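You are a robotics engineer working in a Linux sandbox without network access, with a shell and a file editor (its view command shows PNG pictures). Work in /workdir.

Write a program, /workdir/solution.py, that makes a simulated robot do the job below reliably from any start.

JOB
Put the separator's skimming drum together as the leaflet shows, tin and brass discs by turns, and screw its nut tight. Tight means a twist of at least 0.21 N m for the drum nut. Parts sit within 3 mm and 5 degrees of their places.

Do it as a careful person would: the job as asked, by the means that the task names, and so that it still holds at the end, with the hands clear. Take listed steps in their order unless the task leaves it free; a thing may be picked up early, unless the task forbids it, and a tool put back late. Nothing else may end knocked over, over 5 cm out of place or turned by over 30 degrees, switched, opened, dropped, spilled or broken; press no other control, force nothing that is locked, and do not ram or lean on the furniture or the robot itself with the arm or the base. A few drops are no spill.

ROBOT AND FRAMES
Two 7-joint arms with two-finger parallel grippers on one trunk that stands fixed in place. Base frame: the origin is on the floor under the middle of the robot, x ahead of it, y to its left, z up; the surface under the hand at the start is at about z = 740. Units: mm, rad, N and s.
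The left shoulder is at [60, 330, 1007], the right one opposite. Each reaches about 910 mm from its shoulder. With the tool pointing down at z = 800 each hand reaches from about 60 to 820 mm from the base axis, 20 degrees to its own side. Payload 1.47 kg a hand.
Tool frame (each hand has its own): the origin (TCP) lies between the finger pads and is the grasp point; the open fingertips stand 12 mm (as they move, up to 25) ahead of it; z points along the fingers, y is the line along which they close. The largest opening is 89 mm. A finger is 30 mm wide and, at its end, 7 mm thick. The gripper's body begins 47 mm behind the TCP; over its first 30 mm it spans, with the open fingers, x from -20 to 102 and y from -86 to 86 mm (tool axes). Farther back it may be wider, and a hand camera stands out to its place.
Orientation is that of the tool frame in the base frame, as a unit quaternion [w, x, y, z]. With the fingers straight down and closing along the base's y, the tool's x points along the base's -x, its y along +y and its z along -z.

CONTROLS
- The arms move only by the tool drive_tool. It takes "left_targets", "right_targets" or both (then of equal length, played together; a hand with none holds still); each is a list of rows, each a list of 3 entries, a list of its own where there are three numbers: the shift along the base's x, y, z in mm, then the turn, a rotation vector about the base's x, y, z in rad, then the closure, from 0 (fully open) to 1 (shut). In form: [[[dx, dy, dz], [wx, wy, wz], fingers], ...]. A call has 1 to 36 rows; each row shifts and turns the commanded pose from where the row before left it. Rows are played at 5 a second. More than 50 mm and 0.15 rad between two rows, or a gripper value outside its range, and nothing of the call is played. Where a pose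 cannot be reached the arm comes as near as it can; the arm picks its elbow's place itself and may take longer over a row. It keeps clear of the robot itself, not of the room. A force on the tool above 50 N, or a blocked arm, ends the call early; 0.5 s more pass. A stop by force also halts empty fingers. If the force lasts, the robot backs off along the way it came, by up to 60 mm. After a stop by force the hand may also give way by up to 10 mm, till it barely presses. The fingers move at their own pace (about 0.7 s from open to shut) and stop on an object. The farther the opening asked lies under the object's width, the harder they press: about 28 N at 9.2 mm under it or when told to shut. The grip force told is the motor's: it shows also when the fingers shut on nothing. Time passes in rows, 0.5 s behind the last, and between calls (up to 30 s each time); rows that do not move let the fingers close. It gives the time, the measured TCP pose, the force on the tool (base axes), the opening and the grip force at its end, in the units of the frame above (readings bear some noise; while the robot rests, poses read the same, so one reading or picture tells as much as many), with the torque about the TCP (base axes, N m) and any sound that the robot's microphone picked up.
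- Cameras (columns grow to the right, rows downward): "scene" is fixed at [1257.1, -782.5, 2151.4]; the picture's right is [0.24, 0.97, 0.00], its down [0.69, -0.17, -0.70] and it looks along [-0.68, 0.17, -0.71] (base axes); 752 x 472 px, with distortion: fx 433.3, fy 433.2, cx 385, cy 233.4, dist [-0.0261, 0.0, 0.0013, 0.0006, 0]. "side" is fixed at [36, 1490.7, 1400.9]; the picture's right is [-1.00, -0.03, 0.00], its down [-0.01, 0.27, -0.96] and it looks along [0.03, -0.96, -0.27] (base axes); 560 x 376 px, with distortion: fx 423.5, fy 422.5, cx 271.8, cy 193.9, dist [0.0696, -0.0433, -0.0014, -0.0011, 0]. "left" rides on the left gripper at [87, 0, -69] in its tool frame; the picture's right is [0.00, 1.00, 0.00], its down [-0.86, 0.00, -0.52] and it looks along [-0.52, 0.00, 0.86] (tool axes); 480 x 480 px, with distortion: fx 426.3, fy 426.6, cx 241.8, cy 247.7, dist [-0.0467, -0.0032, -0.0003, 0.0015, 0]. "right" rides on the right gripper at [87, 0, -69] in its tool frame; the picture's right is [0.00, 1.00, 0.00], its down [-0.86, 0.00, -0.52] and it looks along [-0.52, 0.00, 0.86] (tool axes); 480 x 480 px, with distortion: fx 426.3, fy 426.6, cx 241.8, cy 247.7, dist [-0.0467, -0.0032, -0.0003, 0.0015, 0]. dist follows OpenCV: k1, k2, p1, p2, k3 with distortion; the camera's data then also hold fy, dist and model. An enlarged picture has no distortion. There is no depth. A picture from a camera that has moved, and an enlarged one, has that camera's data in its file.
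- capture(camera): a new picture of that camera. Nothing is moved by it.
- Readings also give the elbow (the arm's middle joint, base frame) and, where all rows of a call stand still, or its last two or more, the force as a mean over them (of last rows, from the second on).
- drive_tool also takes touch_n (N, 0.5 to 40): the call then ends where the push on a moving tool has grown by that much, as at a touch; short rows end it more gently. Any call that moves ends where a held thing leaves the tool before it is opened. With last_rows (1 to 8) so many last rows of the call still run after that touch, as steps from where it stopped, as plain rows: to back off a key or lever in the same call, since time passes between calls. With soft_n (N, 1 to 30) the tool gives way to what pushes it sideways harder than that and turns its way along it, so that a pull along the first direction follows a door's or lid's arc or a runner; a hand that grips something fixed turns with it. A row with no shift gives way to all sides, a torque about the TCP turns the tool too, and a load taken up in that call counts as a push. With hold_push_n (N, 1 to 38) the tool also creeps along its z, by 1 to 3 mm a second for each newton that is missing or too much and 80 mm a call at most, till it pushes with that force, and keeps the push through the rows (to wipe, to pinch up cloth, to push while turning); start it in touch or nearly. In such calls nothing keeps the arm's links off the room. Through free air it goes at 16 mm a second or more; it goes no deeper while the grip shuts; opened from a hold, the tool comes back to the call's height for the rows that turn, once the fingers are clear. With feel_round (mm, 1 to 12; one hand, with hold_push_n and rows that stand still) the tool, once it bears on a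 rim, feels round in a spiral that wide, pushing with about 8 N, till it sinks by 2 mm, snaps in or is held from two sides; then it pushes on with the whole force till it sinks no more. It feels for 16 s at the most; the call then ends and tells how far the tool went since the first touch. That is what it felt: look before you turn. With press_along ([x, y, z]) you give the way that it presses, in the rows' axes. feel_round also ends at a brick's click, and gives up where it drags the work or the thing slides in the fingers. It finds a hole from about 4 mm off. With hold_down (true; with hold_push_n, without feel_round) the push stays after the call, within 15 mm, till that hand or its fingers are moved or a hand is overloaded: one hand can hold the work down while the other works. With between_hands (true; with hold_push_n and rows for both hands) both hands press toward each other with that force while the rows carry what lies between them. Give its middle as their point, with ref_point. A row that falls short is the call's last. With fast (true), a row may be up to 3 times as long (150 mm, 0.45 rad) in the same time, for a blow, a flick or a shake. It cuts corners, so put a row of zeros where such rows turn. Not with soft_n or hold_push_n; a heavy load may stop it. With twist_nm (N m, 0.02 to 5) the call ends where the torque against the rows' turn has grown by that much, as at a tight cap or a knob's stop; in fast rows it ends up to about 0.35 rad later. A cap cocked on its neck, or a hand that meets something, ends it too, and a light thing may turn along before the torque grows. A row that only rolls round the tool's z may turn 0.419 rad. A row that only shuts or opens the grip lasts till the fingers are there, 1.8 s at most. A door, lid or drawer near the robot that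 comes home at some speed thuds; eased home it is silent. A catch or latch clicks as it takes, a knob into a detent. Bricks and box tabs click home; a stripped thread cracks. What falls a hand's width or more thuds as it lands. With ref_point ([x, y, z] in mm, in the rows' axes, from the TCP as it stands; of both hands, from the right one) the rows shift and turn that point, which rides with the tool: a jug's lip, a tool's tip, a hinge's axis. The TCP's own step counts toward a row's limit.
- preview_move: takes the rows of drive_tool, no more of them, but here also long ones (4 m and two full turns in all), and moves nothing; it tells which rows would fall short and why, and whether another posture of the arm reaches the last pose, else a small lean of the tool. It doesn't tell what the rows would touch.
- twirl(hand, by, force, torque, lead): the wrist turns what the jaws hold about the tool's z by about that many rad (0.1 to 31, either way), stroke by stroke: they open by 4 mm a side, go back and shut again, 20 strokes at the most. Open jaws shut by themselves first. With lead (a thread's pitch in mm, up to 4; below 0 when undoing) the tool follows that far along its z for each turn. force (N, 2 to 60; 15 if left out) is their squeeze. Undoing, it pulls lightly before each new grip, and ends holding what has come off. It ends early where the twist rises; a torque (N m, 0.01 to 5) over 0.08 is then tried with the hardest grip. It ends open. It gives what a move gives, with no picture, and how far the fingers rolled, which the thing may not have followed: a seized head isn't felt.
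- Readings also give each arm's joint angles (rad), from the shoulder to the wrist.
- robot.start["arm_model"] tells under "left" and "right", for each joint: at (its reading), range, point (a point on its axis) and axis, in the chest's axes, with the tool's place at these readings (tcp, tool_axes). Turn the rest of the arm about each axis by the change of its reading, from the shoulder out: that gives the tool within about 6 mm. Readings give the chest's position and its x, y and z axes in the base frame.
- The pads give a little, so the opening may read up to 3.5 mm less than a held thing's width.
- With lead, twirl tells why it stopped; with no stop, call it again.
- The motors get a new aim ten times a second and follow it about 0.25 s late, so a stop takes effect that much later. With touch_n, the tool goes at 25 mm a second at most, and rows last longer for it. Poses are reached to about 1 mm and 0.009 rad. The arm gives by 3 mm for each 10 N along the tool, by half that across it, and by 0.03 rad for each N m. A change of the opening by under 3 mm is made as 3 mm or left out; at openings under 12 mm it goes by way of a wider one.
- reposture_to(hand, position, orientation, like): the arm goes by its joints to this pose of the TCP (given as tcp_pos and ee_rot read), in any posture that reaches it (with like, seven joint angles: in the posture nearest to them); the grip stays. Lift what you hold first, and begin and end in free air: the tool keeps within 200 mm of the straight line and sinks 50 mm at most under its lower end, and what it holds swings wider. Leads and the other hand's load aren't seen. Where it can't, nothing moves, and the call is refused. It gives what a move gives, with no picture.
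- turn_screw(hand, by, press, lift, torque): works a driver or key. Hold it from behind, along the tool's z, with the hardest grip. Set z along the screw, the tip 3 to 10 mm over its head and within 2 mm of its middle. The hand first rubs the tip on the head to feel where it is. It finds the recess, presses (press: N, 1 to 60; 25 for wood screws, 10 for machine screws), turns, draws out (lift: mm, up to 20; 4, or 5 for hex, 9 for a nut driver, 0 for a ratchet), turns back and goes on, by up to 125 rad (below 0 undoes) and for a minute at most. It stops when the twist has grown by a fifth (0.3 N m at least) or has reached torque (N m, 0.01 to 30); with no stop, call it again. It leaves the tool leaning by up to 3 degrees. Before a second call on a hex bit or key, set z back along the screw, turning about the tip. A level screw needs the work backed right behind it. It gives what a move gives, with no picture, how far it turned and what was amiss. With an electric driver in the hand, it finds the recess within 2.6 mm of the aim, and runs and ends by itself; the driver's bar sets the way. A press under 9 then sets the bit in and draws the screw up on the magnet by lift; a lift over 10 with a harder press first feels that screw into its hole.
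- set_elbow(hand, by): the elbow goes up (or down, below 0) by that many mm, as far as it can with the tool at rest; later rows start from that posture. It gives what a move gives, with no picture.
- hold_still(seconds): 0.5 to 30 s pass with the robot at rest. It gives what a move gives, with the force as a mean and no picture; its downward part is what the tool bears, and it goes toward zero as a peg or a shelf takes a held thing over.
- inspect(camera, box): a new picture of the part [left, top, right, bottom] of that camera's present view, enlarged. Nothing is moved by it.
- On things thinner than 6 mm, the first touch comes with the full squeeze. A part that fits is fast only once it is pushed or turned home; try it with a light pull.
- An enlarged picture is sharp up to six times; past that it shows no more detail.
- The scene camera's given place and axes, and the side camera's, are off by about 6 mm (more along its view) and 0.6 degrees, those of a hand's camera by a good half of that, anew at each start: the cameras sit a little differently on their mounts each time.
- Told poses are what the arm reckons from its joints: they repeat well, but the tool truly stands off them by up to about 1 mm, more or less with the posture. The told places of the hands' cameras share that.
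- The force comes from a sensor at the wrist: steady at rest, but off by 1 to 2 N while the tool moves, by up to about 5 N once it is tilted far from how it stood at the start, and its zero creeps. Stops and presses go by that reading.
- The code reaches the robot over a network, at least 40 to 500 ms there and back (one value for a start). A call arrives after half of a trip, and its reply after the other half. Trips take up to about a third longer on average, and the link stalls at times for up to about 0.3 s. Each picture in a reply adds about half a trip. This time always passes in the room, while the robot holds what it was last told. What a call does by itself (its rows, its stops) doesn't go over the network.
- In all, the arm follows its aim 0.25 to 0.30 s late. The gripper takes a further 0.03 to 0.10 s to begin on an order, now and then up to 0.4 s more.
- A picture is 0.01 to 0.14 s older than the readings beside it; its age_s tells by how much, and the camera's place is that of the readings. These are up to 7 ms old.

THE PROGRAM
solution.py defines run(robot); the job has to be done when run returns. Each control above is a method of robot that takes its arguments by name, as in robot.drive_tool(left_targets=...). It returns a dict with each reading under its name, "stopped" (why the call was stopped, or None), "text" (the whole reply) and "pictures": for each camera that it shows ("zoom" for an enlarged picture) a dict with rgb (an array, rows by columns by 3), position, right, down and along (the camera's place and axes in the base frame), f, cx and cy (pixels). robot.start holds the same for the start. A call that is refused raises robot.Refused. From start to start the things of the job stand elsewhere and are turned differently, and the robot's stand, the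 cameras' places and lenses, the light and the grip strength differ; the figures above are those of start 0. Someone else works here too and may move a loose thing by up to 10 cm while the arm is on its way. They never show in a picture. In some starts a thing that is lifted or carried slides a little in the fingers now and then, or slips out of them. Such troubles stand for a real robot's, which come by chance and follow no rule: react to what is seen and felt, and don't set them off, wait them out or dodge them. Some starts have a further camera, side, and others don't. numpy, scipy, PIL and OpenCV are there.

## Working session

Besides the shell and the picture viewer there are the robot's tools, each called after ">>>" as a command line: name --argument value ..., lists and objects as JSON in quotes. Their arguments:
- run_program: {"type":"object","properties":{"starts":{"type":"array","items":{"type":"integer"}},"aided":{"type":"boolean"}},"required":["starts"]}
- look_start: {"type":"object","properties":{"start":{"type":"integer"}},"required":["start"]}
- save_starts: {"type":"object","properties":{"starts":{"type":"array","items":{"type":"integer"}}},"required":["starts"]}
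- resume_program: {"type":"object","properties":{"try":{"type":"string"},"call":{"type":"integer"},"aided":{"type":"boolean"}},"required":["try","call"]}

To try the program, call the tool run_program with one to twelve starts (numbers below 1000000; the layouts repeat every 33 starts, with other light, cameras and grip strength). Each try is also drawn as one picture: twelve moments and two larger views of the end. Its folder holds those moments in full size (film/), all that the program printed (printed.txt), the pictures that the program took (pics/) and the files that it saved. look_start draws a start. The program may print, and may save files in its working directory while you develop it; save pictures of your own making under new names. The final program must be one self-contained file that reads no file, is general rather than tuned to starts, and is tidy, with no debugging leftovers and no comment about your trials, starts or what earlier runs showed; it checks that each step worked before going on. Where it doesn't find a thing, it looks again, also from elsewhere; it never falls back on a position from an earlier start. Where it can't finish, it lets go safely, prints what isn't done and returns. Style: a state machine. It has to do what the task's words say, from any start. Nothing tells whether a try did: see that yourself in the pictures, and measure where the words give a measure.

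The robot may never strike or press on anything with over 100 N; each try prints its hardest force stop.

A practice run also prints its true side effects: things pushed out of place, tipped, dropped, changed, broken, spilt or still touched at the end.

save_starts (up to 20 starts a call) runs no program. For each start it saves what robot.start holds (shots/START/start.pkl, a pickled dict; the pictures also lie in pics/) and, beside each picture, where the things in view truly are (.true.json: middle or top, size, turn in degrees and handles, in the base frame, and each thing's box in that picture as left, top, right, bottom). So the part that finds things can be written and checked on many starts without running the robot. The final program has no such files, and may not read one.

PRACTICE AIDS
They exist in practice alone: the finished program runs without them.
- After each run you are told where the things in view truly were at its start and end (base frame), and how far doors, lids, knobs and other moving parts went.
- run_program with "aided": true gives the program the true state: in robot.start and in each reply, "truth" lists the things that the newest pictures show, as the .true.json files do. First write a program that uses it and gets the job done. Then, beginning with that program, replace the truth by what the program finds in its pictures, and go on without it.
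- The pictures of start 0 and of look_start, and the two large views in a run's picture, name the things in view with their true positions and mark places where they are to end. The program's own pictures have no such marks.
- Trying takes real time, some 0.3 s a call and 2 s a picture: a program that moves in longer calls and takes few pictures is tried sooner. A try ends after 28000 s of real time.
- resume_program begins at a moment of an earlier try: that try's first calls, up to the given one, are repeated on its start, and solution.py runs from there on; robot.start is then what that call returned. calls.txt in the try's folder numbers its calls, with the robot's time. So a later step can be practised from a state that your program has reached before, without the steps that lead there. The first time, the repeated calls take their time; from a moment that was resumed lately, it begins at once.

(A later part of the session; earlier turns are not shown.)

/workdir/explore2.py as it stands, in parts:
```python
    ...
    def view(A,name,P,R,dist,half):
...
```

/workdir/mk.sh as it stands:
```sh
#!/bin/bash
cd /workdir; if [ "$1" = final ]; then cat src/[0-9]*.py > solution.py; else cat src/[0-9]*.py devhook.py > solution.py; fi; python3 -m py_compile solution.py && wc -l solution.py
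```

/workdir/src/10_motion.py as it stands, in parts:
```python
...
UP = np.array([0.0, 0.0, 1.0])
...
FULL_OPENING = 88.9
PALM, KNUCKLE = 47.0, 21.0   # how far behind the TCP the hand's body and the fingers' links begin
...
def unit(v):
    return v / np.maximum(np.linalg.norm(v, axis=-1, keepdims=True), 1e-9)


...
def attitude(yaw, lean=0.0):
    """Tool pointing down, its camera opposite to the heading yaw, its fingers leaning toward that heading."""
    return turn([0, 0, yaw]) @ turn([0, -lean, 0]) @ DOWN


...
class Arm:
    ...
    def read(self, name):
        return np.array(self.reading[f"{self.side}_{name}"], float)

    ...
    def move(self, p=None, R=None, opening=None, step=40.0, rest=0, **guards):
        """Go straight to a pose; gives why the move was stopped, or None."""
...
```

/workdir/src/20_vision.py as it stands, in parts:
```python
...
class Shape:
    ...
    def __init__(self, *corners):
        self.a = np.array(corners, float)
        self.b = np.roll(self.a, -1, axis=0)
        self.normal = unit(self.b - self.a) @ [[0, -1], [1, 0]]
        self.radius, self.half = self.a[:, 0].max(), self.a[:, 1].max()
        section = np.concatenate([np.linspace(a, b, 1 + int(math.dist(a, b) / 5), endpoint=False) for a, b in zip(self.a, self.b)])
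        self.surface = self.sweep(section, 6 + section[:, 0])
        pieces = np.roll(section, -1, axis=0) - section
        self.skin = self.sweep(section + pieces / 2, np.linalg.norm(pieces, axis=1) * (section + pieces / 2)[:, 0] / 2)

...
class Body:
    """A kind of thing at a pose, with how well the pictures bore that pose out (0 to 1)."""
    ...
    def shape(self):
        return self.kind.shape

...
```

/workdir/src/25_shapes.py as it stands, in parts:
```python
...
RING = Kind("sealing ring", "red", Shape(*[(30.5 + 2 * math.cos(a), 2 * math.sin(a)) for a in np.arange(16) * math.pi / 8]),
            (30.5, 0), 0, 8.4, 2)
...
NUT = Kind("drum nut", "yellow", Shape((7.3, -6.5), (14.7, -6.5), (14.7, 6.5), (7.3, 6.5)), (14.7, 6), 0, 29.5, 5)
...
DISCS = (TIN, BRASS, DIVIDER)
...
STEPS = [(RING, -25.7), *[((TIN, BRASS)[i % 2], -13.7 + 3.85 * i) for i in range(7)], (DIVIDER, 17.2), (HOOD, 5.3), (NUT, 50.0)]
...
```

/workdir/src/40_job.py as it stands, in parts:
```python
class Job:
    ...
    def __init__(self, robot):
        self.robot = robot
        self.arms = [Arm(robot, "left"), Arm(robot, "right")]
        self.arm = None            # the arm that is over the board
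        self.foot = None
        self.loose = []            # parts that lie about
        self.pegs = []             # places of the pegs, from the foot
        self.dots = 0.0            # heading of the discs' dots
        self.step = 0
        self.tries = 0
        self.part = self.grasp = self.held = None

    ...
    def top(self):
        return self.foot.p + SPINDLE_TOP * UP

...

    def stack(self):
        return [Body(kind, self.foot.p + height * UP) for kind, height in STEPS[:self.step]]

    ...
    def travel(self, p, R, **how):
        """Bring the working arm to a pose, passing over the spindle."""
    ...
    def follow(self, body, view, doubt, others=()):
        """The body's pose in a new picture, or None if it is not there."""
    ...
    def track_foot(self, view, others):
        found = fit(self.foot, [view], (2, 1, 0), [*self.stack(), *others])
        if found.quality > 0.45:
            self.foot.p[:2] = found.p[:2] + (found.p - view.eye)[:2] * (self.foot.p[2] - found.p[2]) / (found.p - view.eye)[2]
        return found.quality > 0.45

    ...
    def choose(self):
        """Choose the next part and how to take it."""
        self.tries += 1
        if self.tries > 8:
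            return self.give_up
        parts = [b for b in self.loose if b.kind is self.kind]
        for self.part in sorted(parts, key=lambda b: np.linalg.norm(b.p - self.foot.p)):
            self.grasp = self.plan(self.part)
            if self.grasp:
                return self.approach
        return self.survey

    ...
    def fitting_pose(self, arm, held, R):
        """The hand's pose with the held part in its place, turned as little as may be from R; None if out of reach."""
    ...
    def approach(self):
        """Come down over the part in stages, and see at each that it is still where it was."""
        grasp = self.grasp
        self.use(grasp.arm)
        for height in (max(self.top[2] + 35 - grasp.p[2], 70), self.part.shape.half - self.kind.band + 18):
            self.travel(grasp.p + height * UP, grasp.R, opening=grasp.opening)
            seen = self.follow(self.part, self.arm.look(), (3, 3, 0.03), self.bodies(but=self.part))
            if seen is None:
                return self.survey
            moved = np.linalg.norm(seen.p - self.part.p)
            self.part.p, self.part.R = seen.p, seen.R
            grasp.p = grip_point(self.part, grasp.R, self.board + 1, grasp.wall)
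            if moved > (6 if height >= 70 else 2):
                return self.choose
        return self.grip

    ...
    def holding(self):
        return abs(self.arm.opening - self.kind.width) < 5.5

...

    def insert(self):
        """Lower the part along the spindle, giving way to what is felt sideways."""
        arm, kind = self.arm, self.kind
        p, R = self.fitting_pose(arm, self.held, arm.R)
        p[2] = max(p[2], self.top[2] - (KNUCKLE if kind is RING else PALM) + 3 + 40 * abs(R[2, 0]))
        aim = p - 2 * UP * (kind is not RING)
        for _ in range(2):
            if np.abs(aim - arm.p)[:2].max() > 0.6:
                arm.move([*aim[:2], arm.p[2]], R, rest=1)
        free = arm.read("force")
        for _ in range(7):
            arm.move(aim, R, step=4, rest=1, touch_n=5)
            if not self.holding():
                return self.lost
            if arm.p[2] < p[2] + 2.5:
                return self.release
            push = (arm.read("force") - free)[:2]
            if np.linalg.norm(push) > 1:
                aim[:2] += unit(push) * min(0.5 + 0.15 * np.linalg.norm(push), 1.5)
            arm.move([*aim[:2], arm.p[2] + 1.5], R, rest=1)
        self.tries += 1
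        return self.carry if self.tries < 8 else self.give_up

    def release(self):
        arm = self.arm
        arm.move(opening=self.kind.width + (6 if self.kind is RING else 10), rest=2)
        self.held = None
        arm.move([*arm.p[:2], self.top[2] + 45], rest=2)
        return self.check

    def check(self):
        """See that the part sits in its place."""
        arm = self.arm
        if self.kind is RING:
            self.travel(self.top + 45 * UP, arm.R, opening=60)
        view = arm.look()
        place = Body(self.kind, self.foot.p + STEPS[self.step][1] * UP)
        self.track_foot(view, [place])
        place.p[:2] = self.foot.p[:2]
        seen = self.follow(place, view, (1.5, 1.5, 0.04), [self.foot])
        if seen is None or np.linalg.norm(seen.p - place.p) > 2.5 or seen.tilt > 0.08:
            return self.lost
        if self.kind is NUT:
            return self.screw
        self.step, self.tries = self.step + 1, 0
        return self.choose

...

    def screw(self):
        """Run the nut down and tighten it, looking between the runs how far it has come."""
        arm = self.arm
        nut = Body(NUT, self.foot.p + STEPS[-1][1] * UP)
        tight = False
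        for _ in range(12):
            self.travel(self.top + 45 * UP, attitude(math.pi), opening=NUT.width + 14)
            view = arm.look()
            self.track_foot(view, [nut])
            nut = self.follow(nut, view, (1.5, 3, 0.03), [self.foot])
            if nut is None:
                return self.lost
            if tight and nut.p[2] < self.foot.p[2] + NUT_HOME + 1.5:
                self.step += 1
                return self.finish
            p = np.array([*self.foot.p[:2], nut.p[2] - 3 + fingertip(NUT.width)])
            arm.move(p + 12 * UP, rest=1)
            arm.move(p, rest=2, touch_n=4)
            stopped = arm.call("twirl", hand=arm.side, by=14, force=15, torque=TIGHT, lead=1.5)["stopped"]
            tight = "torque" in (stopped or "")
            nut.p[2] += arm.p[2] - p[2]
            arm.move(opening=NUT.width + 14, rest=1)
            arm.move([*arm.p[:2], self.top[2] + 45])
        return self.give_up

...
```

```bash
cd /workdir; cut -c1-200 runs/027_start0/trace.txt | tail -24; echo; cut -c1-200 runs/027_start2/trace.txt | tail -32
```

```text
  71  127.8 APPROACH 2 try 1
  74  134.4   pic 21 brass disc [ 640.5 -104.9  775.6] d [1.9 0.3 0.7] tilt 0.1 q 0.85 yellow err [0.5 0.1 0.6] (tilt 0 yaw -90.0)
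  76  136.5   pic 22 brass disc [ 640.3 -104.9  775.7] d [-0.2 -0.   0.1] tilt 0.2 q 0.84 yellow err [0.3 0.1 0.7] (tilt 0 yaw -90.0)
  76  136.5 GRIP 2 try 1
  77  138.0     drive_tool right [640.7, -105.1, 818.8] F [0.1, 0.2, -0.1] w 69.7 gf 0.0   
  78  140.6     drive_tool right [640.8, -104.9, 783.9] F [-0.4, 0.0, 0.0] w 69.7 gf 0.0   
  79  142.6     drive_tool right [640.9, -104.9, 784.3] F [0.1, -0.5, 0.0] w 54.0 gf 22.7   
  79  142.6 CARRY 2 try 1
  80  143.8     drive_tool right [640.9, -104.9, 813.7] F [-0.4, -0.6, -0.7] w 54.0 gf 23.2   
  81  145.2     drive_tool right [639.8, -105.1, 877.1] F [-0.1, 0.2, 0.0] w 54.0 gf 22.8   
  82  147.4     drive_tool right [561.4, 9.4, 877.6] F [0.0, -0.3, -0.4] w 54.0 gf 23.3   
  83  147.4   pic 23 brass disc [561.1   9.6 869.5] d [0.2 0.1 0.5] tilt 0.3 q 0.75 yellow err [ 1.1 -0.4  0.5] (tilt 0 yaw -90.0)
  83  147.4   pic 23 drum foot [600.8   9.4 800.7] d [ 1.  -0.1  0.5] tilt 0.0 q 0.84 grey err [ 0.8 -0.6  0.7] (tilt 0 yaw -90.0)
  83  147.4 ALIGN 2 try 1
  85  149.8   pic 24 brass disc [600.3   9.1 862.7] d [-0. -0. -0.] tilt 0.1 q 0.77 yellow err [0.3 0.1 0.7] (tilt 0 yaw -89.0)
  85  149.8 INSERT 2 try 1
  86  154.8     drive_tool right [600.5, 9.6, 801.6] F [-0.4, 0.2, -0.4] w 54.0 gf 22.8   
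  86  154.8 RELEASE 2 try 1
  88  158.2 CHECK 2 try 1
  89  158.2   pic 25 drum foot [600.8   9.6 801.5] d [0.2 0.2 1.4] tilt 0.0 q 0.81 grey err [ 0.8 -0.4  1.5] (tilt 0 yaw -90.0)
  89  158.2   pic 25 brass disc [601.7   9.9 792.6] d [1.6 0.3 2.3] tilt 0.6 q 0.81 yellow err [ 1.7 -0.1  2.6] (tilt 0 yaw -89.0)
  89  158.2 LOST 2 try 1
  89  158.2 GIVE_UP 2 try 1
  89  158.2 FINISH 2 try 1

 302  452.5     drive_tool right [733.8, -84.1, 815.9] F [-1.1, -0.2, -0.7] w 64.4 gf 28.2   
 303  454.1     drive_tool right [734.3, -84.4, 891.7] F [-0.9, 0.1, -1.2] w 64.4 gf 27.8   
 304  456.6     drive_tool right [564.2, 9.1, 894.2] F [-0.8, 0.3, -0.9] w 64.4 gf 27.5   
 305  456.6   pic 67 drum hood [559.5   8.8 890.2] d [-0.5 -0.5 -0.2] tilt 0.3 q 0.71 grey err [-0.5 -0.2  0.2] (tilt 0 yaw -56.0)
 305  456.6   pic 67 drum foot [599.7   9.7 800. ] d [-0.3  0.1 -0.5] tilt 0.0 q 0.85 grey err [-0.3 -0.3  0. ] (tilt 0 yaw -90.0)
 305  456.6 ALIGN 9 try 1
 307  458.6   pic 68 drum hood [600.4  10.2 882.2] d [-0.  -0.  -0.1] tilt 0.4 q 0.73 grey err [-0.6 -0.8  0.2] (tilt 0 yaw -56.0)
 307  458.6 INSERT 9 try 1
 308  463.9     drive_tool right [604.8, 10.6, 809.8] F [-1.5, -0.1, 1.8] w 64.4 gf 27.6   
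 308  463.9 RELEASE 9 try 1
 310  467.1 CHECK 9 try 1
 311  467.1   pic 69 drum foot [600.3   9.8 800.6] d [0.4 0.1 0. ] tilt 0.0 q 0.77 grey err [ 0.3 -0.2  0.6] (tilt 0 yaw -90.0)
 311  467.1   pic 69 drum hood [600.4  10.5 806. ] d [0.1 0.7 0.2] tilt 0.1 q 0.86 grey err [ 0.4 -0.5  1. ] (tilt 0 yaw -56.0)
 311  467.1 CHOOSE 10 try 0
 311  467.1   grasp left [770.1  39.5 781.9] z [ 34.   0. -94.] x [94. -0. 34.] 0
 311  467.1 APPROACH 10 try 1
 314  473.8   pic 70 drum nut [771.8  39.8 760.3] d [ 1.2  0.2 -0.1] tilt 1.1 q 0.69 yellow err [-0.2 -0.2  2.3] (tilt 0 yaw 51.0)
 316  475.7   pic 71 drum nut [771.   39.7 758.1] d [-0.8 -0.2 -2.1] tilt 0.6 q 0.74 yellow err [-1.  -0.3  0.1] (tilt 0 yaw 51.0)
 316  475.7 CHOOSE 10 try 1
 316  475.7   grasp left [769.7  39.8 782. ] z [ 34.  -0. -94.] x [94.  0. 34.] 0
 316  475.7 APPROACH 10 try 2
 318  477.6   pic 72 drum nut [770.1  39.9 755.1] d [-0.9  0.2 -3. ] tilt 0.6 q 0.84 yellow err [-1.9 -0.1 -2.9] (tilt 0 yaw 51.0)
 320  479.4   pic 73 drum nut [770.5  39.3 756.8] d [ 0.4 -0.5  1.6] tilt 0.7 q 0.72 yellow err [-1.5 -0.7 -1.2] (tilt 0 yaw 51.0)
 320  479.4 GRIP 10 try 2
 321  480.6     drive_tool left [768.7, 39.9, 805.7] F [-0.1, -0.1, -0.2] w 45.6 gf 0.0   
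 322  482.9     drive_tool left [768.9, 39.3, 782.2] F [0.1, 0.0, 0.0] w 45.6 gf 0.0   
 323  484.8     drive_tool left [768.9, 39.3, 782.3] F [0.3, -0.2, 0.2] w 29.6 gf 24.8   
 323  484.8 CARRY 10 try 2
 324  486.2     drive_tool left [769.1, 39.5, 813.0] F [-0.2, -0.3, -0.2] w 19.6 gf 0.1 row 2 (left hand): the held thing left the tool  
 324  486.2 LOST 10 try 2
 324  486.2 GIVE_UP 10 try 2
 324  486.2 FINISH 10 try 2
```

```bash
cd /workdir && grep -E "^ *[0-9]+ +[0-9.]+ [A-Z]" runs/027_start5/trace.txt | awk '{printf "%s%s ", substr($3,1,3), $4} END {print ""}'; grep -E "^ *[0-9]+ +[0-9.]+ [A-Z]" runs/027_start2/trace.txt | awk '{printf "%s%s ", substr($3,1,3), $4} END {print ""}'; sed -n '/CHOOSE 10/,$p' runs/027_start5/trace.txt | cut -c1-210
```

```text
STA0 FIN0 SUR0 CHO0 APP0 GRI0 CAR0 ALI0 INS0 REL0 CHE0 CHO1 APP1 GRI1 CAR1 ALI1 INS1 REL1 CHE1 CHO2 APP2 GRI2 CAR2 ALI2 INS2 REL2 CHE2 CHO3 APP3 GRI3 CAR3 ALI3 INS3 REL3 CHE3 CHO4 APP4 GRI4 CAR4 ALI4 INS4 CAR4 ALI4 INS4 REL4 CHE4 CHO5 APP5 GRI5 CAR5 ALI5 INS5 CAR5 ALI5 INS5 CAR5 ALI5 INS5 CAR5 ALI5 INS5 REL5 CHE5 CHO6 APP6 GRI6 CAR6 ALI6 INS6 CAR6 ALI6 INS6 REL6 CHE6 CHO7 APP7 GRI7 CAR7 ALI7 INS7 CAR7 ALI7 INS7 REL7 CHE7 CHO8 APP8 GRI8 CAR8 ALI8 INS8 CAR8 ALI8 INS8 CAR8 ALI8 INS8 REL8 CHE8 CHO9 APP9 GRI9 CAR9 ALI9 INS9 REL9 CHE9 CHO10 APP10 CHO10 APP10 GRI10 CAR10 ALI10 INS10 REL10 CHE10 SCR10 FIN11 
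STA0 FIN0 SUR0 CHO0 APP0 GRI0 CAR0 ALI0 INS0 REL0 CHE0 CHO1 APP1 GRI1 CAR1 ALI1 INS1 REL1 CHE1 CHO2 APP2 GRI2 CAR2 ALI2 INS2 REL2 CHE2 CHO3 APP3 GRI3 CAR3 ALI3 INS3 REL3 CHE3 CHO4 APP4 GRI4 CAR4 ALI4 INS4 REL4 CHE4 CHO5 APP5 GRI5 CAR5 ALI5 INS5 CAR5 ALI5 INS5 REL5 CHE5 CHO6 APP6 GRI6 CAR6 ALI6 INS6 REL6 CHE6 CHO7 APP7 GRI7 CAR7 ALI7 INS7 CAR7 ALI7 INS7 CAR7 ALI7 INS7 REL7 CHE7 CHO8 APP8 GRI8 CAR8 ALI8 INS8 CAR8 ALI8 INS8 REL8 CHE8 CHO9 APP9 GRI9 CAR9 ALI9 INS9 REL9 CHE9 CHO10 APP10 CHO10 APP10 GRI10 CAR10 LOS10 GIV10 FIN10 
 406  685.8 CHOOSE 10 try 0
 406  685.8   grasp left [774.3  11.6 780.9] z [ 35.  -0. -94.] x [94.  0. 35.] 0
 406  685.8 APPROACH 10 try 1
 409  693.6   pic 77 drum nut [774.7  11.2 758.2] d [-0.4 -0.3 -0.2] tilt 0.4 q 0.71 yellow err [-0.3 -0.8  0.2] (tilt 0 yaw -38.0)
 411  696.0   pic 78 drum nut [773.   10.9 755.8] d [-1.7 -0.3 -2.4] tilt 0.1 q 0.81 yellow err [-2.  -1.1 -2.2] (tilt 0 yaw -38.0)
 411  696.0 CHOOSE 10 try 1
 411  696.0   grasp left [771.1  10.9 780.9] z [ 35.  -0. -94.] x [94.  0. 35.] 0
 411  696.0 APPROACH 10 try 2
 413  698.4   pic 79 drum nut [773.8  11.6 756.7] d [0.7 0.7 0.9] tilt 0.0 q 0.68 yellow err [-1.2 -0.4 -1.3] (tilt 0 yaw -38.0)
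 415  700.8   pic 80 drum nut [772.9  11.1 755.7] d [-0.9 -0.5 -1. ] tilt 0.2 q 0.82 yellow err [-2.1 -0.9 -2.3] (tilt 0 yaw -38.0)
 415  700.8 GRIP 10 try 2
 416  702.6     drive_tool left [771.3, 10.6, 805.6] F [-0.7, -0.2, 0.3] w 46.1 gf 0.1   
 417  704.9     drive_tool left [771.1, 11.8, 780.8] F [-0.5, -0.5, 0.4] w 46.1 gf 0.1   
 418  706.8     drive_tool left [771.0, 11.9, 780.7] F [-0.5, -0.3, 0.4] w 29.6 gf 22.1   
 418  706.8 CARRY 10 try 2
 419  708.2     drive_tool left [771.0, 11.9, 810.0] F [-0.5, -0.3, -0.3] w 29.6 gf 22.0   
 420  709.9     drive_tool left [770.5, 11.7, 890.8] F [-0.3, -0.5, -0.4] w 29.6 gf 22.2   
 421  712.9     drive_tool left [557.6, 61.0, 891.3] F [-0.4, -0.5, -0.1] w 29.6 gf 21.9   
 422  712.9   pic 81 drum nut [560.7  60.6 869. ] d [1.1 0.4 2.8] tilt 2.2 q 0.70 yellow err [-1.3 -0.4  0. ] (tilt 0 yaw -39.0)
 422  712.9   pic 81 drum foot [599.9  59.  801.2] d [ 0.7 -0.8  1.6] tilt 0.0 q 0.70 grey err [-1.1 -1.   1.2] (tilt 0 yaw -90.0)
 422  712.9 ALIGN 10 try 2
 424  715.7   pic 82 drum nut [600.9  58.1 859.6] d [-0.1 -0.2 -0. ] tilt 0.9 q 0.65 yellow err [-0.1 -0.9  0.6] (tilt 2 yaw -39.0)
 424  715.7 INSERT 10 try 2
 425  717.7     drive_tool left [596.7, 60.1, 881.9] F [-0.5, -0.3, -0.2] w 29.6 gf 22.1   
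 426  719.0     drive_tool left [597.6, 59.7, 881.7] F [-0.6, -0.4, -0.2] w 29.6 gf 22.4   
 427  720.9     drive_tool left [597.7, 59.2, 871.9] F [-0.5, -0.1, 0.8] w 29.3 gf 21.5 row 4 (left hand): TOUCH  
 427  720.9 RELEASE 10 try 2
 429  724.2 CHECK 10 try 2
 430  724.2   pic 83 drum foot [599.8  58.8 801. ] d [-0.  -0.2  1.4] tilt 0.0 q 0.86 grey err [-0.2 -1.2  1. ] (tilt 0 yaw -91.0)
 430  724.2   pic 83 drum nut [598.8  58.6 848.6] d [-0.6 -0.2 -1. ] tilt 1.1 q 0.81 yellow err [-1.2 -1.4 -1.4] (tilt 0 yaw -43.0)
 430  724.2 SCREW 10 try 2
 432  726.9   pic 84 drum foot [600.1  59.1 800.6] d [0.8 0.3 1.1] tilt 0.0 q 0.81 grey err [ 0.1 -0.9  0.6] (tilt 0 yaw -91.0)
 432  726.9   pic 84 drum nut [599.5  59.1 849.4] d [ 0.1  0.2 -0.2] tilt 1.1 q 0.82 yellow err [-0.5 -0.9 -0.6] (tilt 0 yaw -43.0)
 434  730.8     drive_tool left [599.7, 59.3, 871.3] F [-0.1, -0.5, 0.4] w 43.5 gf 0.1   
 435  782.9     twirl left [599.8, 59.5, 868.6] F [-0.5, -0.4, 0.3] w 44.4 gf 0.0   
 439  789.0   pic 85 drum foot [600.   59.2 800.9] d [ 0.4 -0.   1.3] tilt 0.0 q 0.79 grey err [ 0.  -0.8  0.9] (tilt 0 yaw -93.0)
 439  789.0   pic 85 drum nut [599.3  59.  846.3] d [-0.1 -0.  -0.6] tilt 1.4 q 0.78 yellow err [-0.7 -1.   0.3] (tilt 0 yaw -126.0)
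 441  792.9     drive_tool left [599.4, 59.4, 867.9] F [-0.4, -0.3, 0.5] w 44.4 gf 0.0   
 442  845.8     twirl left [600.0, 59.5, 865.1] F [-0.3, -0.4, 0.0] w 44.7 gf 0.1   
 446  851.8   pic 86 drum foot [599.9  59.  800.9] d [ 0.6 -0.1  1.3] tilt 0.0 q 0.80 grey err [-0.1 -1.   0.9] (tilt 0 yaw -93.0)
 446  851.8   pic 86 drum nut [599.5  59.1 843.1] d [ 0.1  0.1 -0.3] tilt 1.7 q 0.75 yellow err [-0.5 -0.9  0.1] (tilt 0 yaw 153.0)
 448  855.7     drive_tool left [598.6, 59.2, 864.6] F [-0.5, -0.2, 0.4] w 44.7 gf 0.1   
 449  904.0     twirl left [599.2, 59.6, 863.6] F [-0.5, -0.5, 0.3] w 44.7 gf 0.0 the twist at the wrist rose to the torque asked for  
 453  909.4   pic 87 drum foot [599.9  58.9 801.1] d [ 0.7 -0.2  1.5] tilt 0.0 q 0.79 grey err [-0.1 -1.1  1.1] (tilt 0 yaw -89.0)
 453  909.4   pic 87 drum nut [600.4  58.9 842. ] d [ 0.9 -0.2  0. ] tilt 2.4 q 0.77 yellow err [ 0.4 -1.1  1. ] (tilt 0 yaw -68.0)
 453  909.4 FINISH 11 try 2
```

```bash
cd /workdir && sed -n '/CHOOSE 4/,/CHOOSE 6/p' runs/027_start5/trace.txt | cut -c1-170 | grep -v APPROACH | head -75
```

```text
 107  203.8 CHOOSE 4 try 0
 107  203.8   grasp right [554.5 -55.7 779.1] z [   1.   -0. -100.] x [100.   0.   1.] 0
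 110  211.0   pic 31 brass disc [553.5 -54.8 773.5] d [-0.8  0.9  2.6] tilt 0.5 q 0.88 yellow err [-1.5  0.2 -1.5] (tilt 0 yaw -90.0)
 112  213.4   pic 32 brass disc [553.1 -55.1 774. ] d [-0.3 -0.2  0.5] tilt 0.7 q 0.88 yellow err [-1.9 -0.1 -1. ] (tilt 0 yaw -90.0)
 112  213.4 GRIP 4 try 1
 113  215.1     drive_tool right [552.9, -54.9, 816.6] F [0.0, 0.1, 0.2] w 69.6 gf 0.1   
 114  217.8     drive_tool right [554.1, -55.3, 782.0] F [0.0, 0.3, 0.2] w 69.6 gf 0.0   
 115  220.0     drive_tool right [554.1, -55.3, 782.2] F [0.0, 0.2, 0.5] w 53.9 gf 20.7   
 115  220.0 CARRY 4 try 1
 116  221.3     drive_tool right [553.5, -55.2, 812.2] F [0.0, 0.1, 0.0] w 53.9 gf 20.5   
 117  222.9     drive_tool right [553.4, -55.9, 876.0] F [-0.1, 0.0, -0.2] w 53.9 gf 20.8   
 118  225.0     drive_tool right [561.1, 60.1, 876.7] F [0.1, 0.3, 0.1] w 53.9 gf 20.4   
 119  225.0   pic 33 brass disc [559.8  60.2 868.6] d [-0.3 -0.2  0. ] tilt 0.3 q 0.78 yellow err [-2.2  0.2 -1.4] (tilt 1 yaw -90.0)
 119  225.0   pic 33 drum foot [599.1  59.7 799. ] d [-0.9  0.9 -0.6] tilt 0.0 q 0.76 grey err [-0.9 -0.3 -1. ] (tilt 0 yaw -90.0)
 119  225.0 ALIGN 4 try 1
 121  227.7   pic 34 brass disc [599.6  59.2 862. ] d [-0.  0.  0.] tilt 0.3 q 0.79 yellow err [-2.4  0.2 -1. ] (tilt 1 yaw -90.0)
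 121  227.7 INSERT 4 try 1
 122  230.8     drive_tool right [600.7, 59.5, 847.4] F [-0.1, 0.1, -0.2] w 53.9 gf 20.7 row 8 (right hand): TOUCH  
 123  232.1     drive_tool right [600.9, 59.4, 848.8] F [0.1, 0.3, 0.1] w 53.9 gf 20.6   
 124  233.5     drive_tool right [600.2, 59.7, 845.8] F [-0.3, 0.0, -0.7] w 53.9 gf 20.6 row 3 (right hand): TOUCH  
 125  234.9     drive_tool right [601.1, 59.8, 847.4] F [-0.1, 0.2, -0.1] w 53.9 gf 21.1   
 126  236.4     drive_tool right [600.8, 59.9, 846.7] F [-0.5, 0.0, 0.2] w 53.9 gf 20.9 row 3 (right hand): TOUCH  
 127  237.7     drive_tool right [600.6, 58.6, 848.7] F [0.1, 0.2, 0.0] w 53.9 gf 20.5   
 128  241.2     drive_tool right [601.1, 59.8, 808.4] F [-0.2, 0.4, 0.7] w 53.9 gf 20.2 row 13 (right hand): TOUCH  
 129  242.6     drive_tool right [601.1, 59.8, 809.5] F [0.1, 0.3, 0.2] w 53.9 gf 20.5   
 130  244.2     drive_tool right [600.9, 60.3, 808.2] F [-0.3, 0.3, 0.9] w 53.9 gf 20.3 row 3 (right hand): TOUCH  
 131  245.6     drive_tool right [600.7, 58.9, 809.0] F [0.0, 0.3, 0.1] w 53.9 gf 20.6   
 132  247.1     drive_tool right [600.7, 60.3, 808.2] F [-0.2, 0.0, 0.6] w 53.9 gf 20.9 row 3 (right hand): TOUCH  
 133  248.5     drive_tool right [600.6, 59.3, 809.3] F [0.0, 0.3, 0.0] w 53.9 gf 21.1   
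 134  250.0     drive_tool right [601.2, 59.8, 808.5] F [0.1, 0.1, 0.5] w 53.9 gf 21.0 row 3 (right hand): TOUCH  
 135  251.3     drive_tool right [601.0, 59.7, 809.9] F [0.1, 0.3, 0.2] w 53.9 gf 20.5   
 135  251.3 CARRY 4 try 2
 136  252.7     drive_tool right [599.9, 59.9, 839.4] F [0.0, 0.5, 0.3] w 53.9 gf 20.8   
 137  254.0     drive_tool right [600.1, 60.0, 876.6] F [0.2, 0.2, 0.4] w 53.9 gf 20.8   
 138  255.8     drive_tool right [560.6, 59.2, 875.6] F [0.1, 0.3, 0.0] w 53.9 gf 20.9   
 139  255.8   pic 35 brass disc [558.6  59.3 867.7] d [-0.7 -0.1  0.2] tilt 3.4 q 0.77 yellow err [-2.4  0.3 -1.3] (tilt 3 yaw -90.0)
 139  255.8   pic 35 drum foot [598.7  59.6 798.9] d [-0.7 -0.1 -0.6] tilt 0.0 q 0.75 grey err [-1.3 -0.4 -1.1] (tilt 0 yaw -90.0)
 139  255.8 ALIGN 4 try 2
 141  258.4   pic 36 brass disc [599.   59.3 862.6] d [-0.  0.  0.] tilt 0.4 q 0.73 yellow err [-2.   0.3 -1.4] (tilt 0 yaw -90.0)
 141  258.4 INSERT 4 try 2
 142  263.6     drive_tool right [601.9, 60.2, 808.3] F [-0.1, 0.2, 1.0] w 53.9 gf 20.5 row 18 (right hand): TOUCH  
 143  265.0     drive_tool right [601.6, 58.7, 809.1] F [-0.1, 0.7, -0.1] w 53.9 gf 20.6   
 144  266.4     drive_tool right [601.8, 59.3, 808.3] F [0.3, 0.7, 0.4] w 53.9 gf 20.1 row 3 (right hand): TOUCH  
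 145  267.8     drive_tool right [601.0, 59.8, 809.2] F [0.1, 0.3, 0.0] w 53.9 gf 20.2   
 146  269.4     drive_tool right [602.2, 60.1, 808.0] F [0.0, 0.0, 1.0] w 53.9 gf 20.5 row 3 (right hand): TOUCH  
 146  269.4 RELEASE 4 try 2
 148  273.1 CHECK 4 try 2
 149  273.1   pic 37 drum foot [598.9  59.9 799.3] d [ 0.   0.3 -0.3] tilt 0.0 q 0.69 grey err [-1.1 -0.1 -0.7] (tilt 0 yaw -90.0)
 149  273.1   pic 37 brass disc [599.1  60.2 796.6] d [ 0.   0.3 -0.9] tilt 0.5 q 0.87 yellow err [-1.9  0.2 -1.4] (tilt 0 yaw -90.0)
 149  273.1 CHOOSE 5 try 0
 149  273.1   grasp left [639.8 265.3 782.1] z [   0.   -0. -100.] x [100.   0.   0.] 0
 152  279.7   pic 38 tin disc [639.9 264.2 775. ] d [ 0.1 -1.   1.1] tilt 0.3 q 0.85 grey err [-0.1 -0.8  0. ] (tilt 0 yaw -90.0)
 154  282.1   pic 39 tin disc [639.9 264.4 775.2] d [0.  0.2 0.1] tilt 0.3 q 0.87 grey err [-0.1 -0.6  0.2] (tilt 0 yaw -90.0)
 154  282.1 GRIP 5 try 1
 155  283.9     drive_tool left [639.7, 263.6, 817.8] F [0.0, -0.1, -0.1] w 69.9 gf 0.0   
 156  286.7     drive_tool left [640.4, 264.4, 783.4] F [-0.2, 0.0, 0.2] w 69.9 gf 0.1   
 157  288.8     drive_tool left [640.5, 264.4, 783.7] F [-0.1, -0.3, 0.2] w 53.9 gf 24.7   
 157  288.8 CARRY 5 try 1
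 158  290.1     drive_tool left [639.8, 264.4, 813.6] F [-0.1, -0.1, -0.4] w 53.9 gf 24.4   
 159  291.7     drive_tool left [640.3, 264.7, 876.8] F [-0.1, -0.2, -0.3] w 53.9 gf 24.6   
 160  294.7     drive_tool left [559.4, 59.6, 876.6] F [-0.2, -0.1, -0.3] w 53.9 gf 24.6   
 161  294.7   pic 40 tin disc [558.6  59.2 868.5] d [-0.2 -0.4  0.4] tilt 0.4 q 0.78 grey err [-0.4 -0.8  0.5] (tilt 0 yaw -90.0)
 161  294.7   pic 40 drum foot [600.1  58.9 800.4] d [ 1.1 -1.   0.8] tilt 0.0 q 0.83 grey err [ 0.1 -1.1  0.4] (tilt 0 yaw -90.0)
 161  294.7 ALIGN 5 try 1
 163  297.4   pic 41 tin disc [600.   59.3 861.6] d [-0. -0.  0.] tilt 0.2 q 0.77 grey err [-0.  -0.7  0.6] (tilt 0 yaw -90.0)
 163  297.4 INSERT 5 try 1
 164  302.2     drive_tool left [601.5, 59.7, 812.6] F [-0.1, 0.1, 0.3] w 53.9 gf 24.4 row 17 (left hand): TOUCH  
 165  303.6     drive_tool left [600.3, 59.9, 813.2] F [-0.1, -0.1, -0.2] w 53.9 gf 24.2   
 166  305.1     drive_tool left [600.9, 58.9, 812.7] F [-0.2, -0.1, 0.1] w 53.9 gf 24.6 row 3 (left hand): TOUCH  
 167  306.5     drive_tool left [600.9, 58.6, 813.7] F [-0.2, 0.1, -0.3] w 53.9 gf 24.0   
 168  308.0     drive_tool left [601.1, 59.3, 812.5] F [-0.2, 0.3, 0.1] w 53.9 gf 24.7 row 3 (left hand): TOUCH  
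 169  309.3     drive_tool left [601.3, 59.0, 814.1] F [-0.1, 0.0, -0.5] w 53.9 gf 24.2   
 170  310.7     drive_tool left [601.2, 59.2, 812.4] F [-0.2, 0.0, 0.3] w 53.9 gf 25.2 row 3 (left hand): TOUCH  
 171  312.1     drive_tool left [601.2, 58.9, 813.3] F [0.1, 0.0, -0.2] w 53.9 gf 24.5   
 172  313.7     drive_tool left [600.7, 59.3, 812.1] F [-0.1, 0.2, 0.4] w 53.9 gf 24.7 row 3 (left hand): TOUCH  
```

```bash
cd /workdir && sed -n '/CHOOSE 7/,/CHOOSE 8/p' runs/027_start2/trace.txt | cut -c1-170 | grep -v APPROACH | head -75
```

```text
 185  291.6 CHOOSE 7 try 0
 185  291.6   grasp left [554.4 216.  786.6] z [   0.    0. -100.] x [100.  -0.   0.] 0
 188  297.4   pic 49 tin disc [556.1 214.8 777.3] d [ 1.7 -1.2 -1.1] tilt 0.1 q 0.84 grey err [ 1.1 -0.2  2.3] (tilt 0 yaw -90.0)
 190  299.2   pic 50 tin disc [556.3 214.6 777. ] d [ 0.3 -0.1 -0.3] tilt 0.1 q 0.88 grey err [ 1.3 -0.4  2. ] (tilt 0 yaw -90.0)
 190  299.2 GRIP 7 try 1
 191  300.4     drive_tool left [556.6, 215.1, 819.2] F [0.2, 0.1, 0.4] w 70.0 gf 0.1   
 192  302.9     drive_tool left [556.3, 214.1, 785.5] F [0.2, 0.0, 0.5] w 70.0 gf 0.0   
 193  304.8     drive_tool left [556.3, 214.1, 785.7] F [0.2, -0.1, 0.5] w 54.0 gf 27.4   
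 193  304.8 CARRY 7 try 1
 194  305.9     drive_tool left [555.6, 214.0, 815.3] F [0.3, 0.3, 0.2] w 54.0 gf 27.8   
 195  307.3     drive_tool left [555.9, 214.2, 878.5] F [0.3, 0.1, -0.1] w 54.0 gf 27.9   
 196  309.8     drive_tool left [560.2, 9.1, 877.2] F [0.2, 0.1, 0.0] w 54.0 gf 27.5   
 197  309.8   pic 51 tin disc [560.2   9.3 868.8] d [-0.1 -0.4  0.3] tilt 0.7 q 0.75 grey err [1.2 0.3 1.8] (tilt 1 yaw -90.0)
 197  309.8   pic 51 drum foot [601.    9.6 802.1] d [ 1.1 -0.4  1.5] tilt 0.0 q 0.82 grey err [ 1.  -0.4  2.1] (tilt 0 yaw -90.0)
 197  309.8 ALIGN 7 try 1
 199  311.9   pic 52 tin disc [600.6   9.4 863. ] d [-0. -0.  0.] tilt 0.2 q 0.74 grey err [ 0.6 -0.6  2. ] (tilt 0 yaw -89.0)
 199  311.9 INSERT 7 try 1
 200  315.8     drive_tool left [600.9, 9.3, 821.8] F [0.2, -0.1, 0.9] w 54.0 gf 28.2 row 15 (left hand): TOUCH  
 201  316.9     drive_tool left [600.8, 9.2, 823.5] F [0.1, 0.1, 0.1] w 54.0 gf 28.0   
 202  318.1     drive_tool left [601.0, 9.2, 821.7] F [0.4, -0.3, 0.7] w 54.0 gf 27.2 row 3 (left hand): TOUCH  
 203  319.2     drive_tool left [600.9, 9.4, 823.3] F [0.3, 0.2, 0.1] w 54.0 gf 27.8   
 204  320.5     drive_tool left [601.6, 8.7, 821.3] F [0.2, 0.2, 1.5] w 54.0 gf 27.4 row 3 (left hand): TOUCH  
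 205  321.6     drive_tool left [600.2, 9.6, 823.1] F [0.2, 0.0, -0.1] w 54.0 gf 27.8   
 206  323.0     drive_tool left [601.0, 8.9, 821.3] F [0.5, -0.3, 1.2] w 54.0 gf 28.0 row 3 (left hand): TOUCH  
 207  324.1     drive_tool left [600.1, 9.3, 822.2] F [0.5, 0.2, -0.1] w 54.0 gf 27.9   
 208  325.5     drive_tool left [601.3, 9.0, 821.2] F [0.2, 0.0, 1.0] w 54.0 gf 27.6 row 3 (left hand): TOUCH  
 209  326.6     drive_tool left [601.1, 8.9, 822.4] F [0.2, 0.2, -0.1] w 54.0 gf 27.5   
 210  328.0     drive_tool left [600.9, 8.8, 821.4] F [0.3, 0.2, 1.1] w 54.0 gf 27.6 row 3 (left hand): TOUCH  
 211  329.1     drive_tool left [601.0, 9.9, 822.4] F [0.4, 0.0, 0.2] w 54.0 gf 27.0   
 212  330.5     drive_tool left [601.1, 8.8, 821.4] F [0.2, 0.2, 1.2] w 54.0 gf 28.2 row 3 (left hand): TOUCH  
 213  331.6     drive_tool left [601.1, 8.6, 822.3] F [0.3, 0.1, 0.1] w 54.0 gf 27.7   
 213  331.6 CARRY 7 try 2
 214  332.9     drive_tool left [600.7, 9.3, 852.3] F [0.1, 0.0, -0.2] w 54.0 gf 28.0   
 215  334.0     drive_tool left [600.3, 9.4, 877.8] F [0.1, -0.1, -0.8] w 54.0 gf 27.3   
 216  335.5     drive_tool left [560.8, 9.3, 877.2] F [0.2, -0.1, 0.0] w 54.0 gf 27.8   
 217  335.5   pic 53 tin disc [560.8   9.5 868.8] d [ 0. -0. -0.] tilt 0.4 q 0.74 grey err [ 0.8 -0.5  1.8] (tilt 0 yaw -90.0)
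 217  335.5   pic 53 drum foot [600.5   9.4 802. ] d [-0.  -0.1  1.5] tilt 0.0 q 0.82 grey err [ 0.5 -0.6  2. ] (tilt 0 yaw -90.0)
 217  335.5 ALIGN 7 try 2
 219  337.6   pic 54 tin disc [600.1   9.4 863.6] d [0. 0. 0.] tilt 0.4 q 0.74 grey err [ 1.1 -0.6  2.6] (tilt 0 yaw -90.0)
 219  337.6 INSERT 7 try 2
 220  341.4     drive_tool left [600.2, 8.6, 821.6] F [0.6, -0.1, 0.8] w 54.0 gf 27.5 row 15 (left hand): TOUCH  
 221  342.6     drive_tool left [600.1, 9.3, 822.6] F [0.4, 0.0, 0.1] w 54.0 gf 28.1   
 222  344.0     drive_tool left [600.9, 9.0, 821.8] F [0.3, -0.2, 0.6] w 54.0 gf 27.6 row 3 (left hand): TOUCH  
 223  345.1     drive_tool left [600.0, 8.8, 822.8] F [0.3, 0.1, -0.1] w 54.0 gf 27.2   
 224  346.4     drive_tool left [600.4, 8.9, 821.1] F [0.5, -0.1, 1.1] w 54.0 gf 27.5 row 3 (left hand): TOUCH  
 225  347.5     drive_tool left [600.4, 9.0, 822.2] F [0.3, -0.1, 0.0] w 54.0 gf 27.3   
 226  349.0     drive_tool left [600.4, 8.7, 821.0] F [0.2, 0.0, 1.3] w 54.0 gf 27.8 row 3 (left hand): TOUCH  
 227  350.1     drive_tool left [600.2, 8.6, 822.0] F [0.3, 0.2, -0.1] w 54.0 gf 27.4   
 228  351.5     drive_tool left [600.7, 8.9, 821.6] F [0.2, 0.1, 0.9] w 54.0 gf 27.9 row 3 (left hand): TOUCH  
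 229  352.6     drive_tool left [600.6, 8.9, 822.5] F [0.3, -0.1, 0.0] w 54.0 gf 28.0   
 230  353.7     drive_tool left [600.2, 9.0, 821.6] F [0.2, 0.1, 0.1] w 54.0 gf 27.4 row 3 (left hand): TOUCH  
 231  354.9     drive_tool left [599.9, 9.1, 822.5] F [0.4, 0.2, -0.2] w 54.0 gf 27.6   
 232  356.2     drive_tool left [600.7, 8.9, 821.0] F [0.3, -0.1, 0.6] w 54.0 gf 27.5 row 3 (left hand): TOUCH  
 233  357.4     drive_tool left [600.8, 8.7, 822.6] F [0.2, 0.1, -0.2] w 54.0 gf 27.1   
 233  357.4 CARRY 7 try 3
 234  358.5     drive_tool left [600.1, 9.0, 852.5] F [0.6, 0.3, -0.4] w 54.0 gf 27.6   
 235  359.6     drive_tool left [599.8, 9.0, 877.8] F [0.0, -0.3, 0.6] w 54.0 gf 27.8   
 236  361.1     drive_tool left [559.9, 9.0, 876.4] F [0.5, -0.1, -0.2] w 54.0 gf 27.2   
 237  361.1   pic 55 tin disc [559.8   9.2 868.1] d [0. 0. 0.] tilt 0.2 q 0.75 grey err [0.8 0.2 2.1] (tilt 0 yaw -90.0)
 237  361.1   pic 55 drum foot [600.4   9.3 802.1] d [ 0.3 -0.1  1.5] tilt 0.0 q 0.82 grey err [ 0.4 -0.7  2.1] (tilt 0 yaw -90.0)
 237  361.1 ALIGN 7 try 3
 239  363.2   pic 56 tin disc [600.4   9.  862.8] d [ 0. -0.  0.] tilt 0.1 q 0.73 grey err [1.4 0.  1.8] (tilt 0 yaw -90.0)
 239  363.2 INSERT 7 try 3
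 240  367.2     drive_tool left [600.9, 9.1, 821.0] F [0.5, -0.3, 0.8] w 54.0 gf 27.0 row 15 (left hand): TOUCH  
 241  368.3     drive_tool left [599.9, 9.3, 821.7] F [0.3, -0.1, -0.1] w 54.0 gf 28.1   
 242  369.6     drive_tool left [600.4, 9.1, 820.8] F [0.3, 0.0, 0.5] w 54.0 gf 27.5 row 3 (left hand): TOUCH  
 243  370.8     drive_tool left [600.4, 9.1, 822.2] F [0.4, 0.1, -0.4] w 54.0 gf 27.8   
 244  372.2     drive_tool left [600.6, 8.9, 820.6] F [0.3, -0.1, 0.1] w 54.0 gf 27.7 row 3 (left hand): TOUCH  
 244  372.2 RELEASE 7 try 3
 246  375.2 CHECK 7 try 3
 247  375.2   pic 57 drum foot [600.4   9.5 802.3] d [0.5 0.2 1.8] tilt 0.0 q 0.69 grey err [ 0.4 -0.5  2.3] (tilt 0 yaw -90.0)
 247  375.2   pic 57 tin disc [600.5   9.3 811.8] d [ 1.1 -0.1  1.8] tilt 0.2 q 0.67 grey err [ 0.5 -0.7  2.8] (tilt 0 yaw -90.0)
 247  375.2 CHOOSE 8 try 0
```

```bash
cd /workdir && python3 - <<'E'
s=open('src/40_job.py').read()
old=s[s.index("    def insert(self):"):s.index("    def release(self):")]
new='''    def insert(self):
        """Lower the part along the spindle, giving way to what is felt sideways."""
        arm, kind = self.arm, self.kind
        p, R = self.fitting_pose(arm, self.held, arm.R)
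        p[:2] += min(self.jams, 1) * 1.5 * np.array([math.cos(2.4 * self.jams), math.sin(2.4 * self.jams)])
        entered = p[2] + self.top[2] - 8 - self.place().p[2] - kind.shape.bore
        p[2] = max(p[2] + (4 if kind in DISCS else -1), self.top[2] - (KNUCKLE if kind is RING else PALM) + 3 + 40 * abs(R[2, 0]))
        if np.abs(p - arm.p)[:2].max() > 0.6:
            arm.move([*p[:2], arm.p[2]], R, rest=1)
        free = arm.read("force")
        for _ in range(4):
            entering = kind is not RING and arm.p[2] > entered + 3 and entered > p[2]
            arm.move([*p[:2], entered if entering else p[2]], R, step=4, rest=2, touch_n=10 if entering else 5)
            if not self.holding():
                return self.lost
            if arm.p[2] < p[2] + 3.5:
                return self.release
            push = (arm.read("force") - free)[:2]
            if np.linalg.norm(push) > 1.2:
                p[:2] += unit(push) * min(0.3 + 0.15 * np.linalg.norm(push), 1.5)
                arm.move([*p[:2], arm.p[2]], R, rest=1)
        self.jams += 1
        return self.carry if self.jams < 8 else self.give_up

'''
s=s.replace(old,new)
s=s.replace('''    def stack(self):''','''    def place(self):
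        return Body(self.kind, self.foot.p + STEPS[self.step][1] * UP)

    def stack(self):''')
s=s.replace("        self.tries = 0\n        self.part","        self.tries = self.jams = 0\n        self.part")
old=s[s.index("        place = Body(self.kind, self.foot.p + STEPS[self.step][1] * UP)\n        self.track_foot"):s.index("    def screw(self):")]
new='''        self.track_foot(view, [self.place()])
        place = self.place()
        seen = self.follow(place, view, (1.5, 1.5, 0.04), [self.foot])
        if seen is None or np.linalg.norm(np.cross(seen.p - place.p, unit(place.p - view.eye))) > 2.2 or abs(seen.p[2] - place.p[2]) > 4.5 or seen.tilt > (0.15 if self.kind is NUT else 0.06):
            return self.survey
        if self.kind is NUT:
            return self.screw
        self.step, self.tries, self.jams = self.step + 1, 0, 0
        return self.choose

    def lost(self):
        arm = self.arm
        if self.holding():
            return self.give_up
        self.held = None
        arm.move(opening=self.kind.width + 10, rest=2)
        self.travel(self.top + 45 * UP, attitude(math.pi), opening=FULL_OPENING)
        return self.check

'''
s=s.replace(old,new)
s=s.replace("if self.tries > 8:","if self.tries > 4:")
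s=s.replace("if moved > (6 if height >= 70 else 2):","if moved > (8 if height >= 70 else 4):")
open('src/40_job.py','w').write(s)
s=open('src/20_vision.py').read()
s=s.replace("        section = np.concatenate([np.linspace(a, b, 1","        self.bore = self.a[self.a[:, 0] < self.a[:, 0].min() + 0.5, 1].min()\n        section = np.concatenate([np.linspace(a, b, 1")
open('src/20_vision.py','w').write(s)
E
./mk.sh; python3 -c "
from dev import *
print([(k.name,k.shape.bore) for k,_ in STEPS])"
cat > seq.sh <<'E'
#!/bin/bash
for d in runs/$1_start*; do echo -n "${d#*start}: "; grep -E "^ *[0-9]+ +[0-9.]+ [A-Z]" $d/trace.txt | awk '{s=s sprintf("%s%s ", tolower(substr($3,1,3)), $4); t=$2} END {print s, t}' | sed -E 's/cho([0-9]+) app\1 gri\1 car\1 ali\1 ins\1 rel\1 che\1 /\1+ /g; s/sta0 fin0 sur0 //'; done
E
chmod +x seq.sh; ./seq.sh 027
```

```text
919 solution.py
[('sealing ring', np.float64(-0.7653668647301793)), ('tin disc', np.float64(6.5)), ('brass disc', np.float64(6.5)), ('tin disc', np.float64(6.5)), ('brass disc', np.float64(6.5)), ('tin disc', np.float64(6.5)), ('brass disc', np.float64(6.5)), ('tin disc', np.float64(6.5)), ('dividing disc', np.float64(2.5)), ('drum hood', np.float64(21.0)), ('drum nut', np.float64(-6.5))]
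0: 0+ 1+ 2+ los2 giv2 fin2  158.2
2: 0+ 1+ 2+ 3+ 4+ cho5 app5 gri5 car5 ali5 ins5 car5 ali5 ins5 rel5 che5 6+ cho7 app7 gri7 car7 ali7 ins7 car7 ali7 ins7 car7 ali7 ins7 rel7 che7 cho8 app8 gri8 car8 ali8 ins8 car8 ali8 ins8 rel8 che8 9+ cho10 app10 cho10 app10 gri10 car10 los10 giv10 fin10  486.2
5: 0+ 1+ 2+ 3+ cho4 app4 gri4 car4 ali4 ins4 car4 ali4 ins4 rel4 che4 cho5 app5 gri5 car5 ali5 ins5 car5 ali5 ins5 car5 ali5 ins5 car5 ali5 ins5 rel5 che5 cho6 app6 gri6 car6 ali6 ins6 car6 ali6 ins6 rel6 che6 cho7 app7 gri7 car7 ali7 ins7 car7 ali7 ins7 rel7 che7 cho8 app8 gri8 car8 ali8 ins8 car8 ali8 ins8 car8 ali8 ins8 rel8 che8 9+ cho10 app10 10+ scr10 fin11  909.4
```

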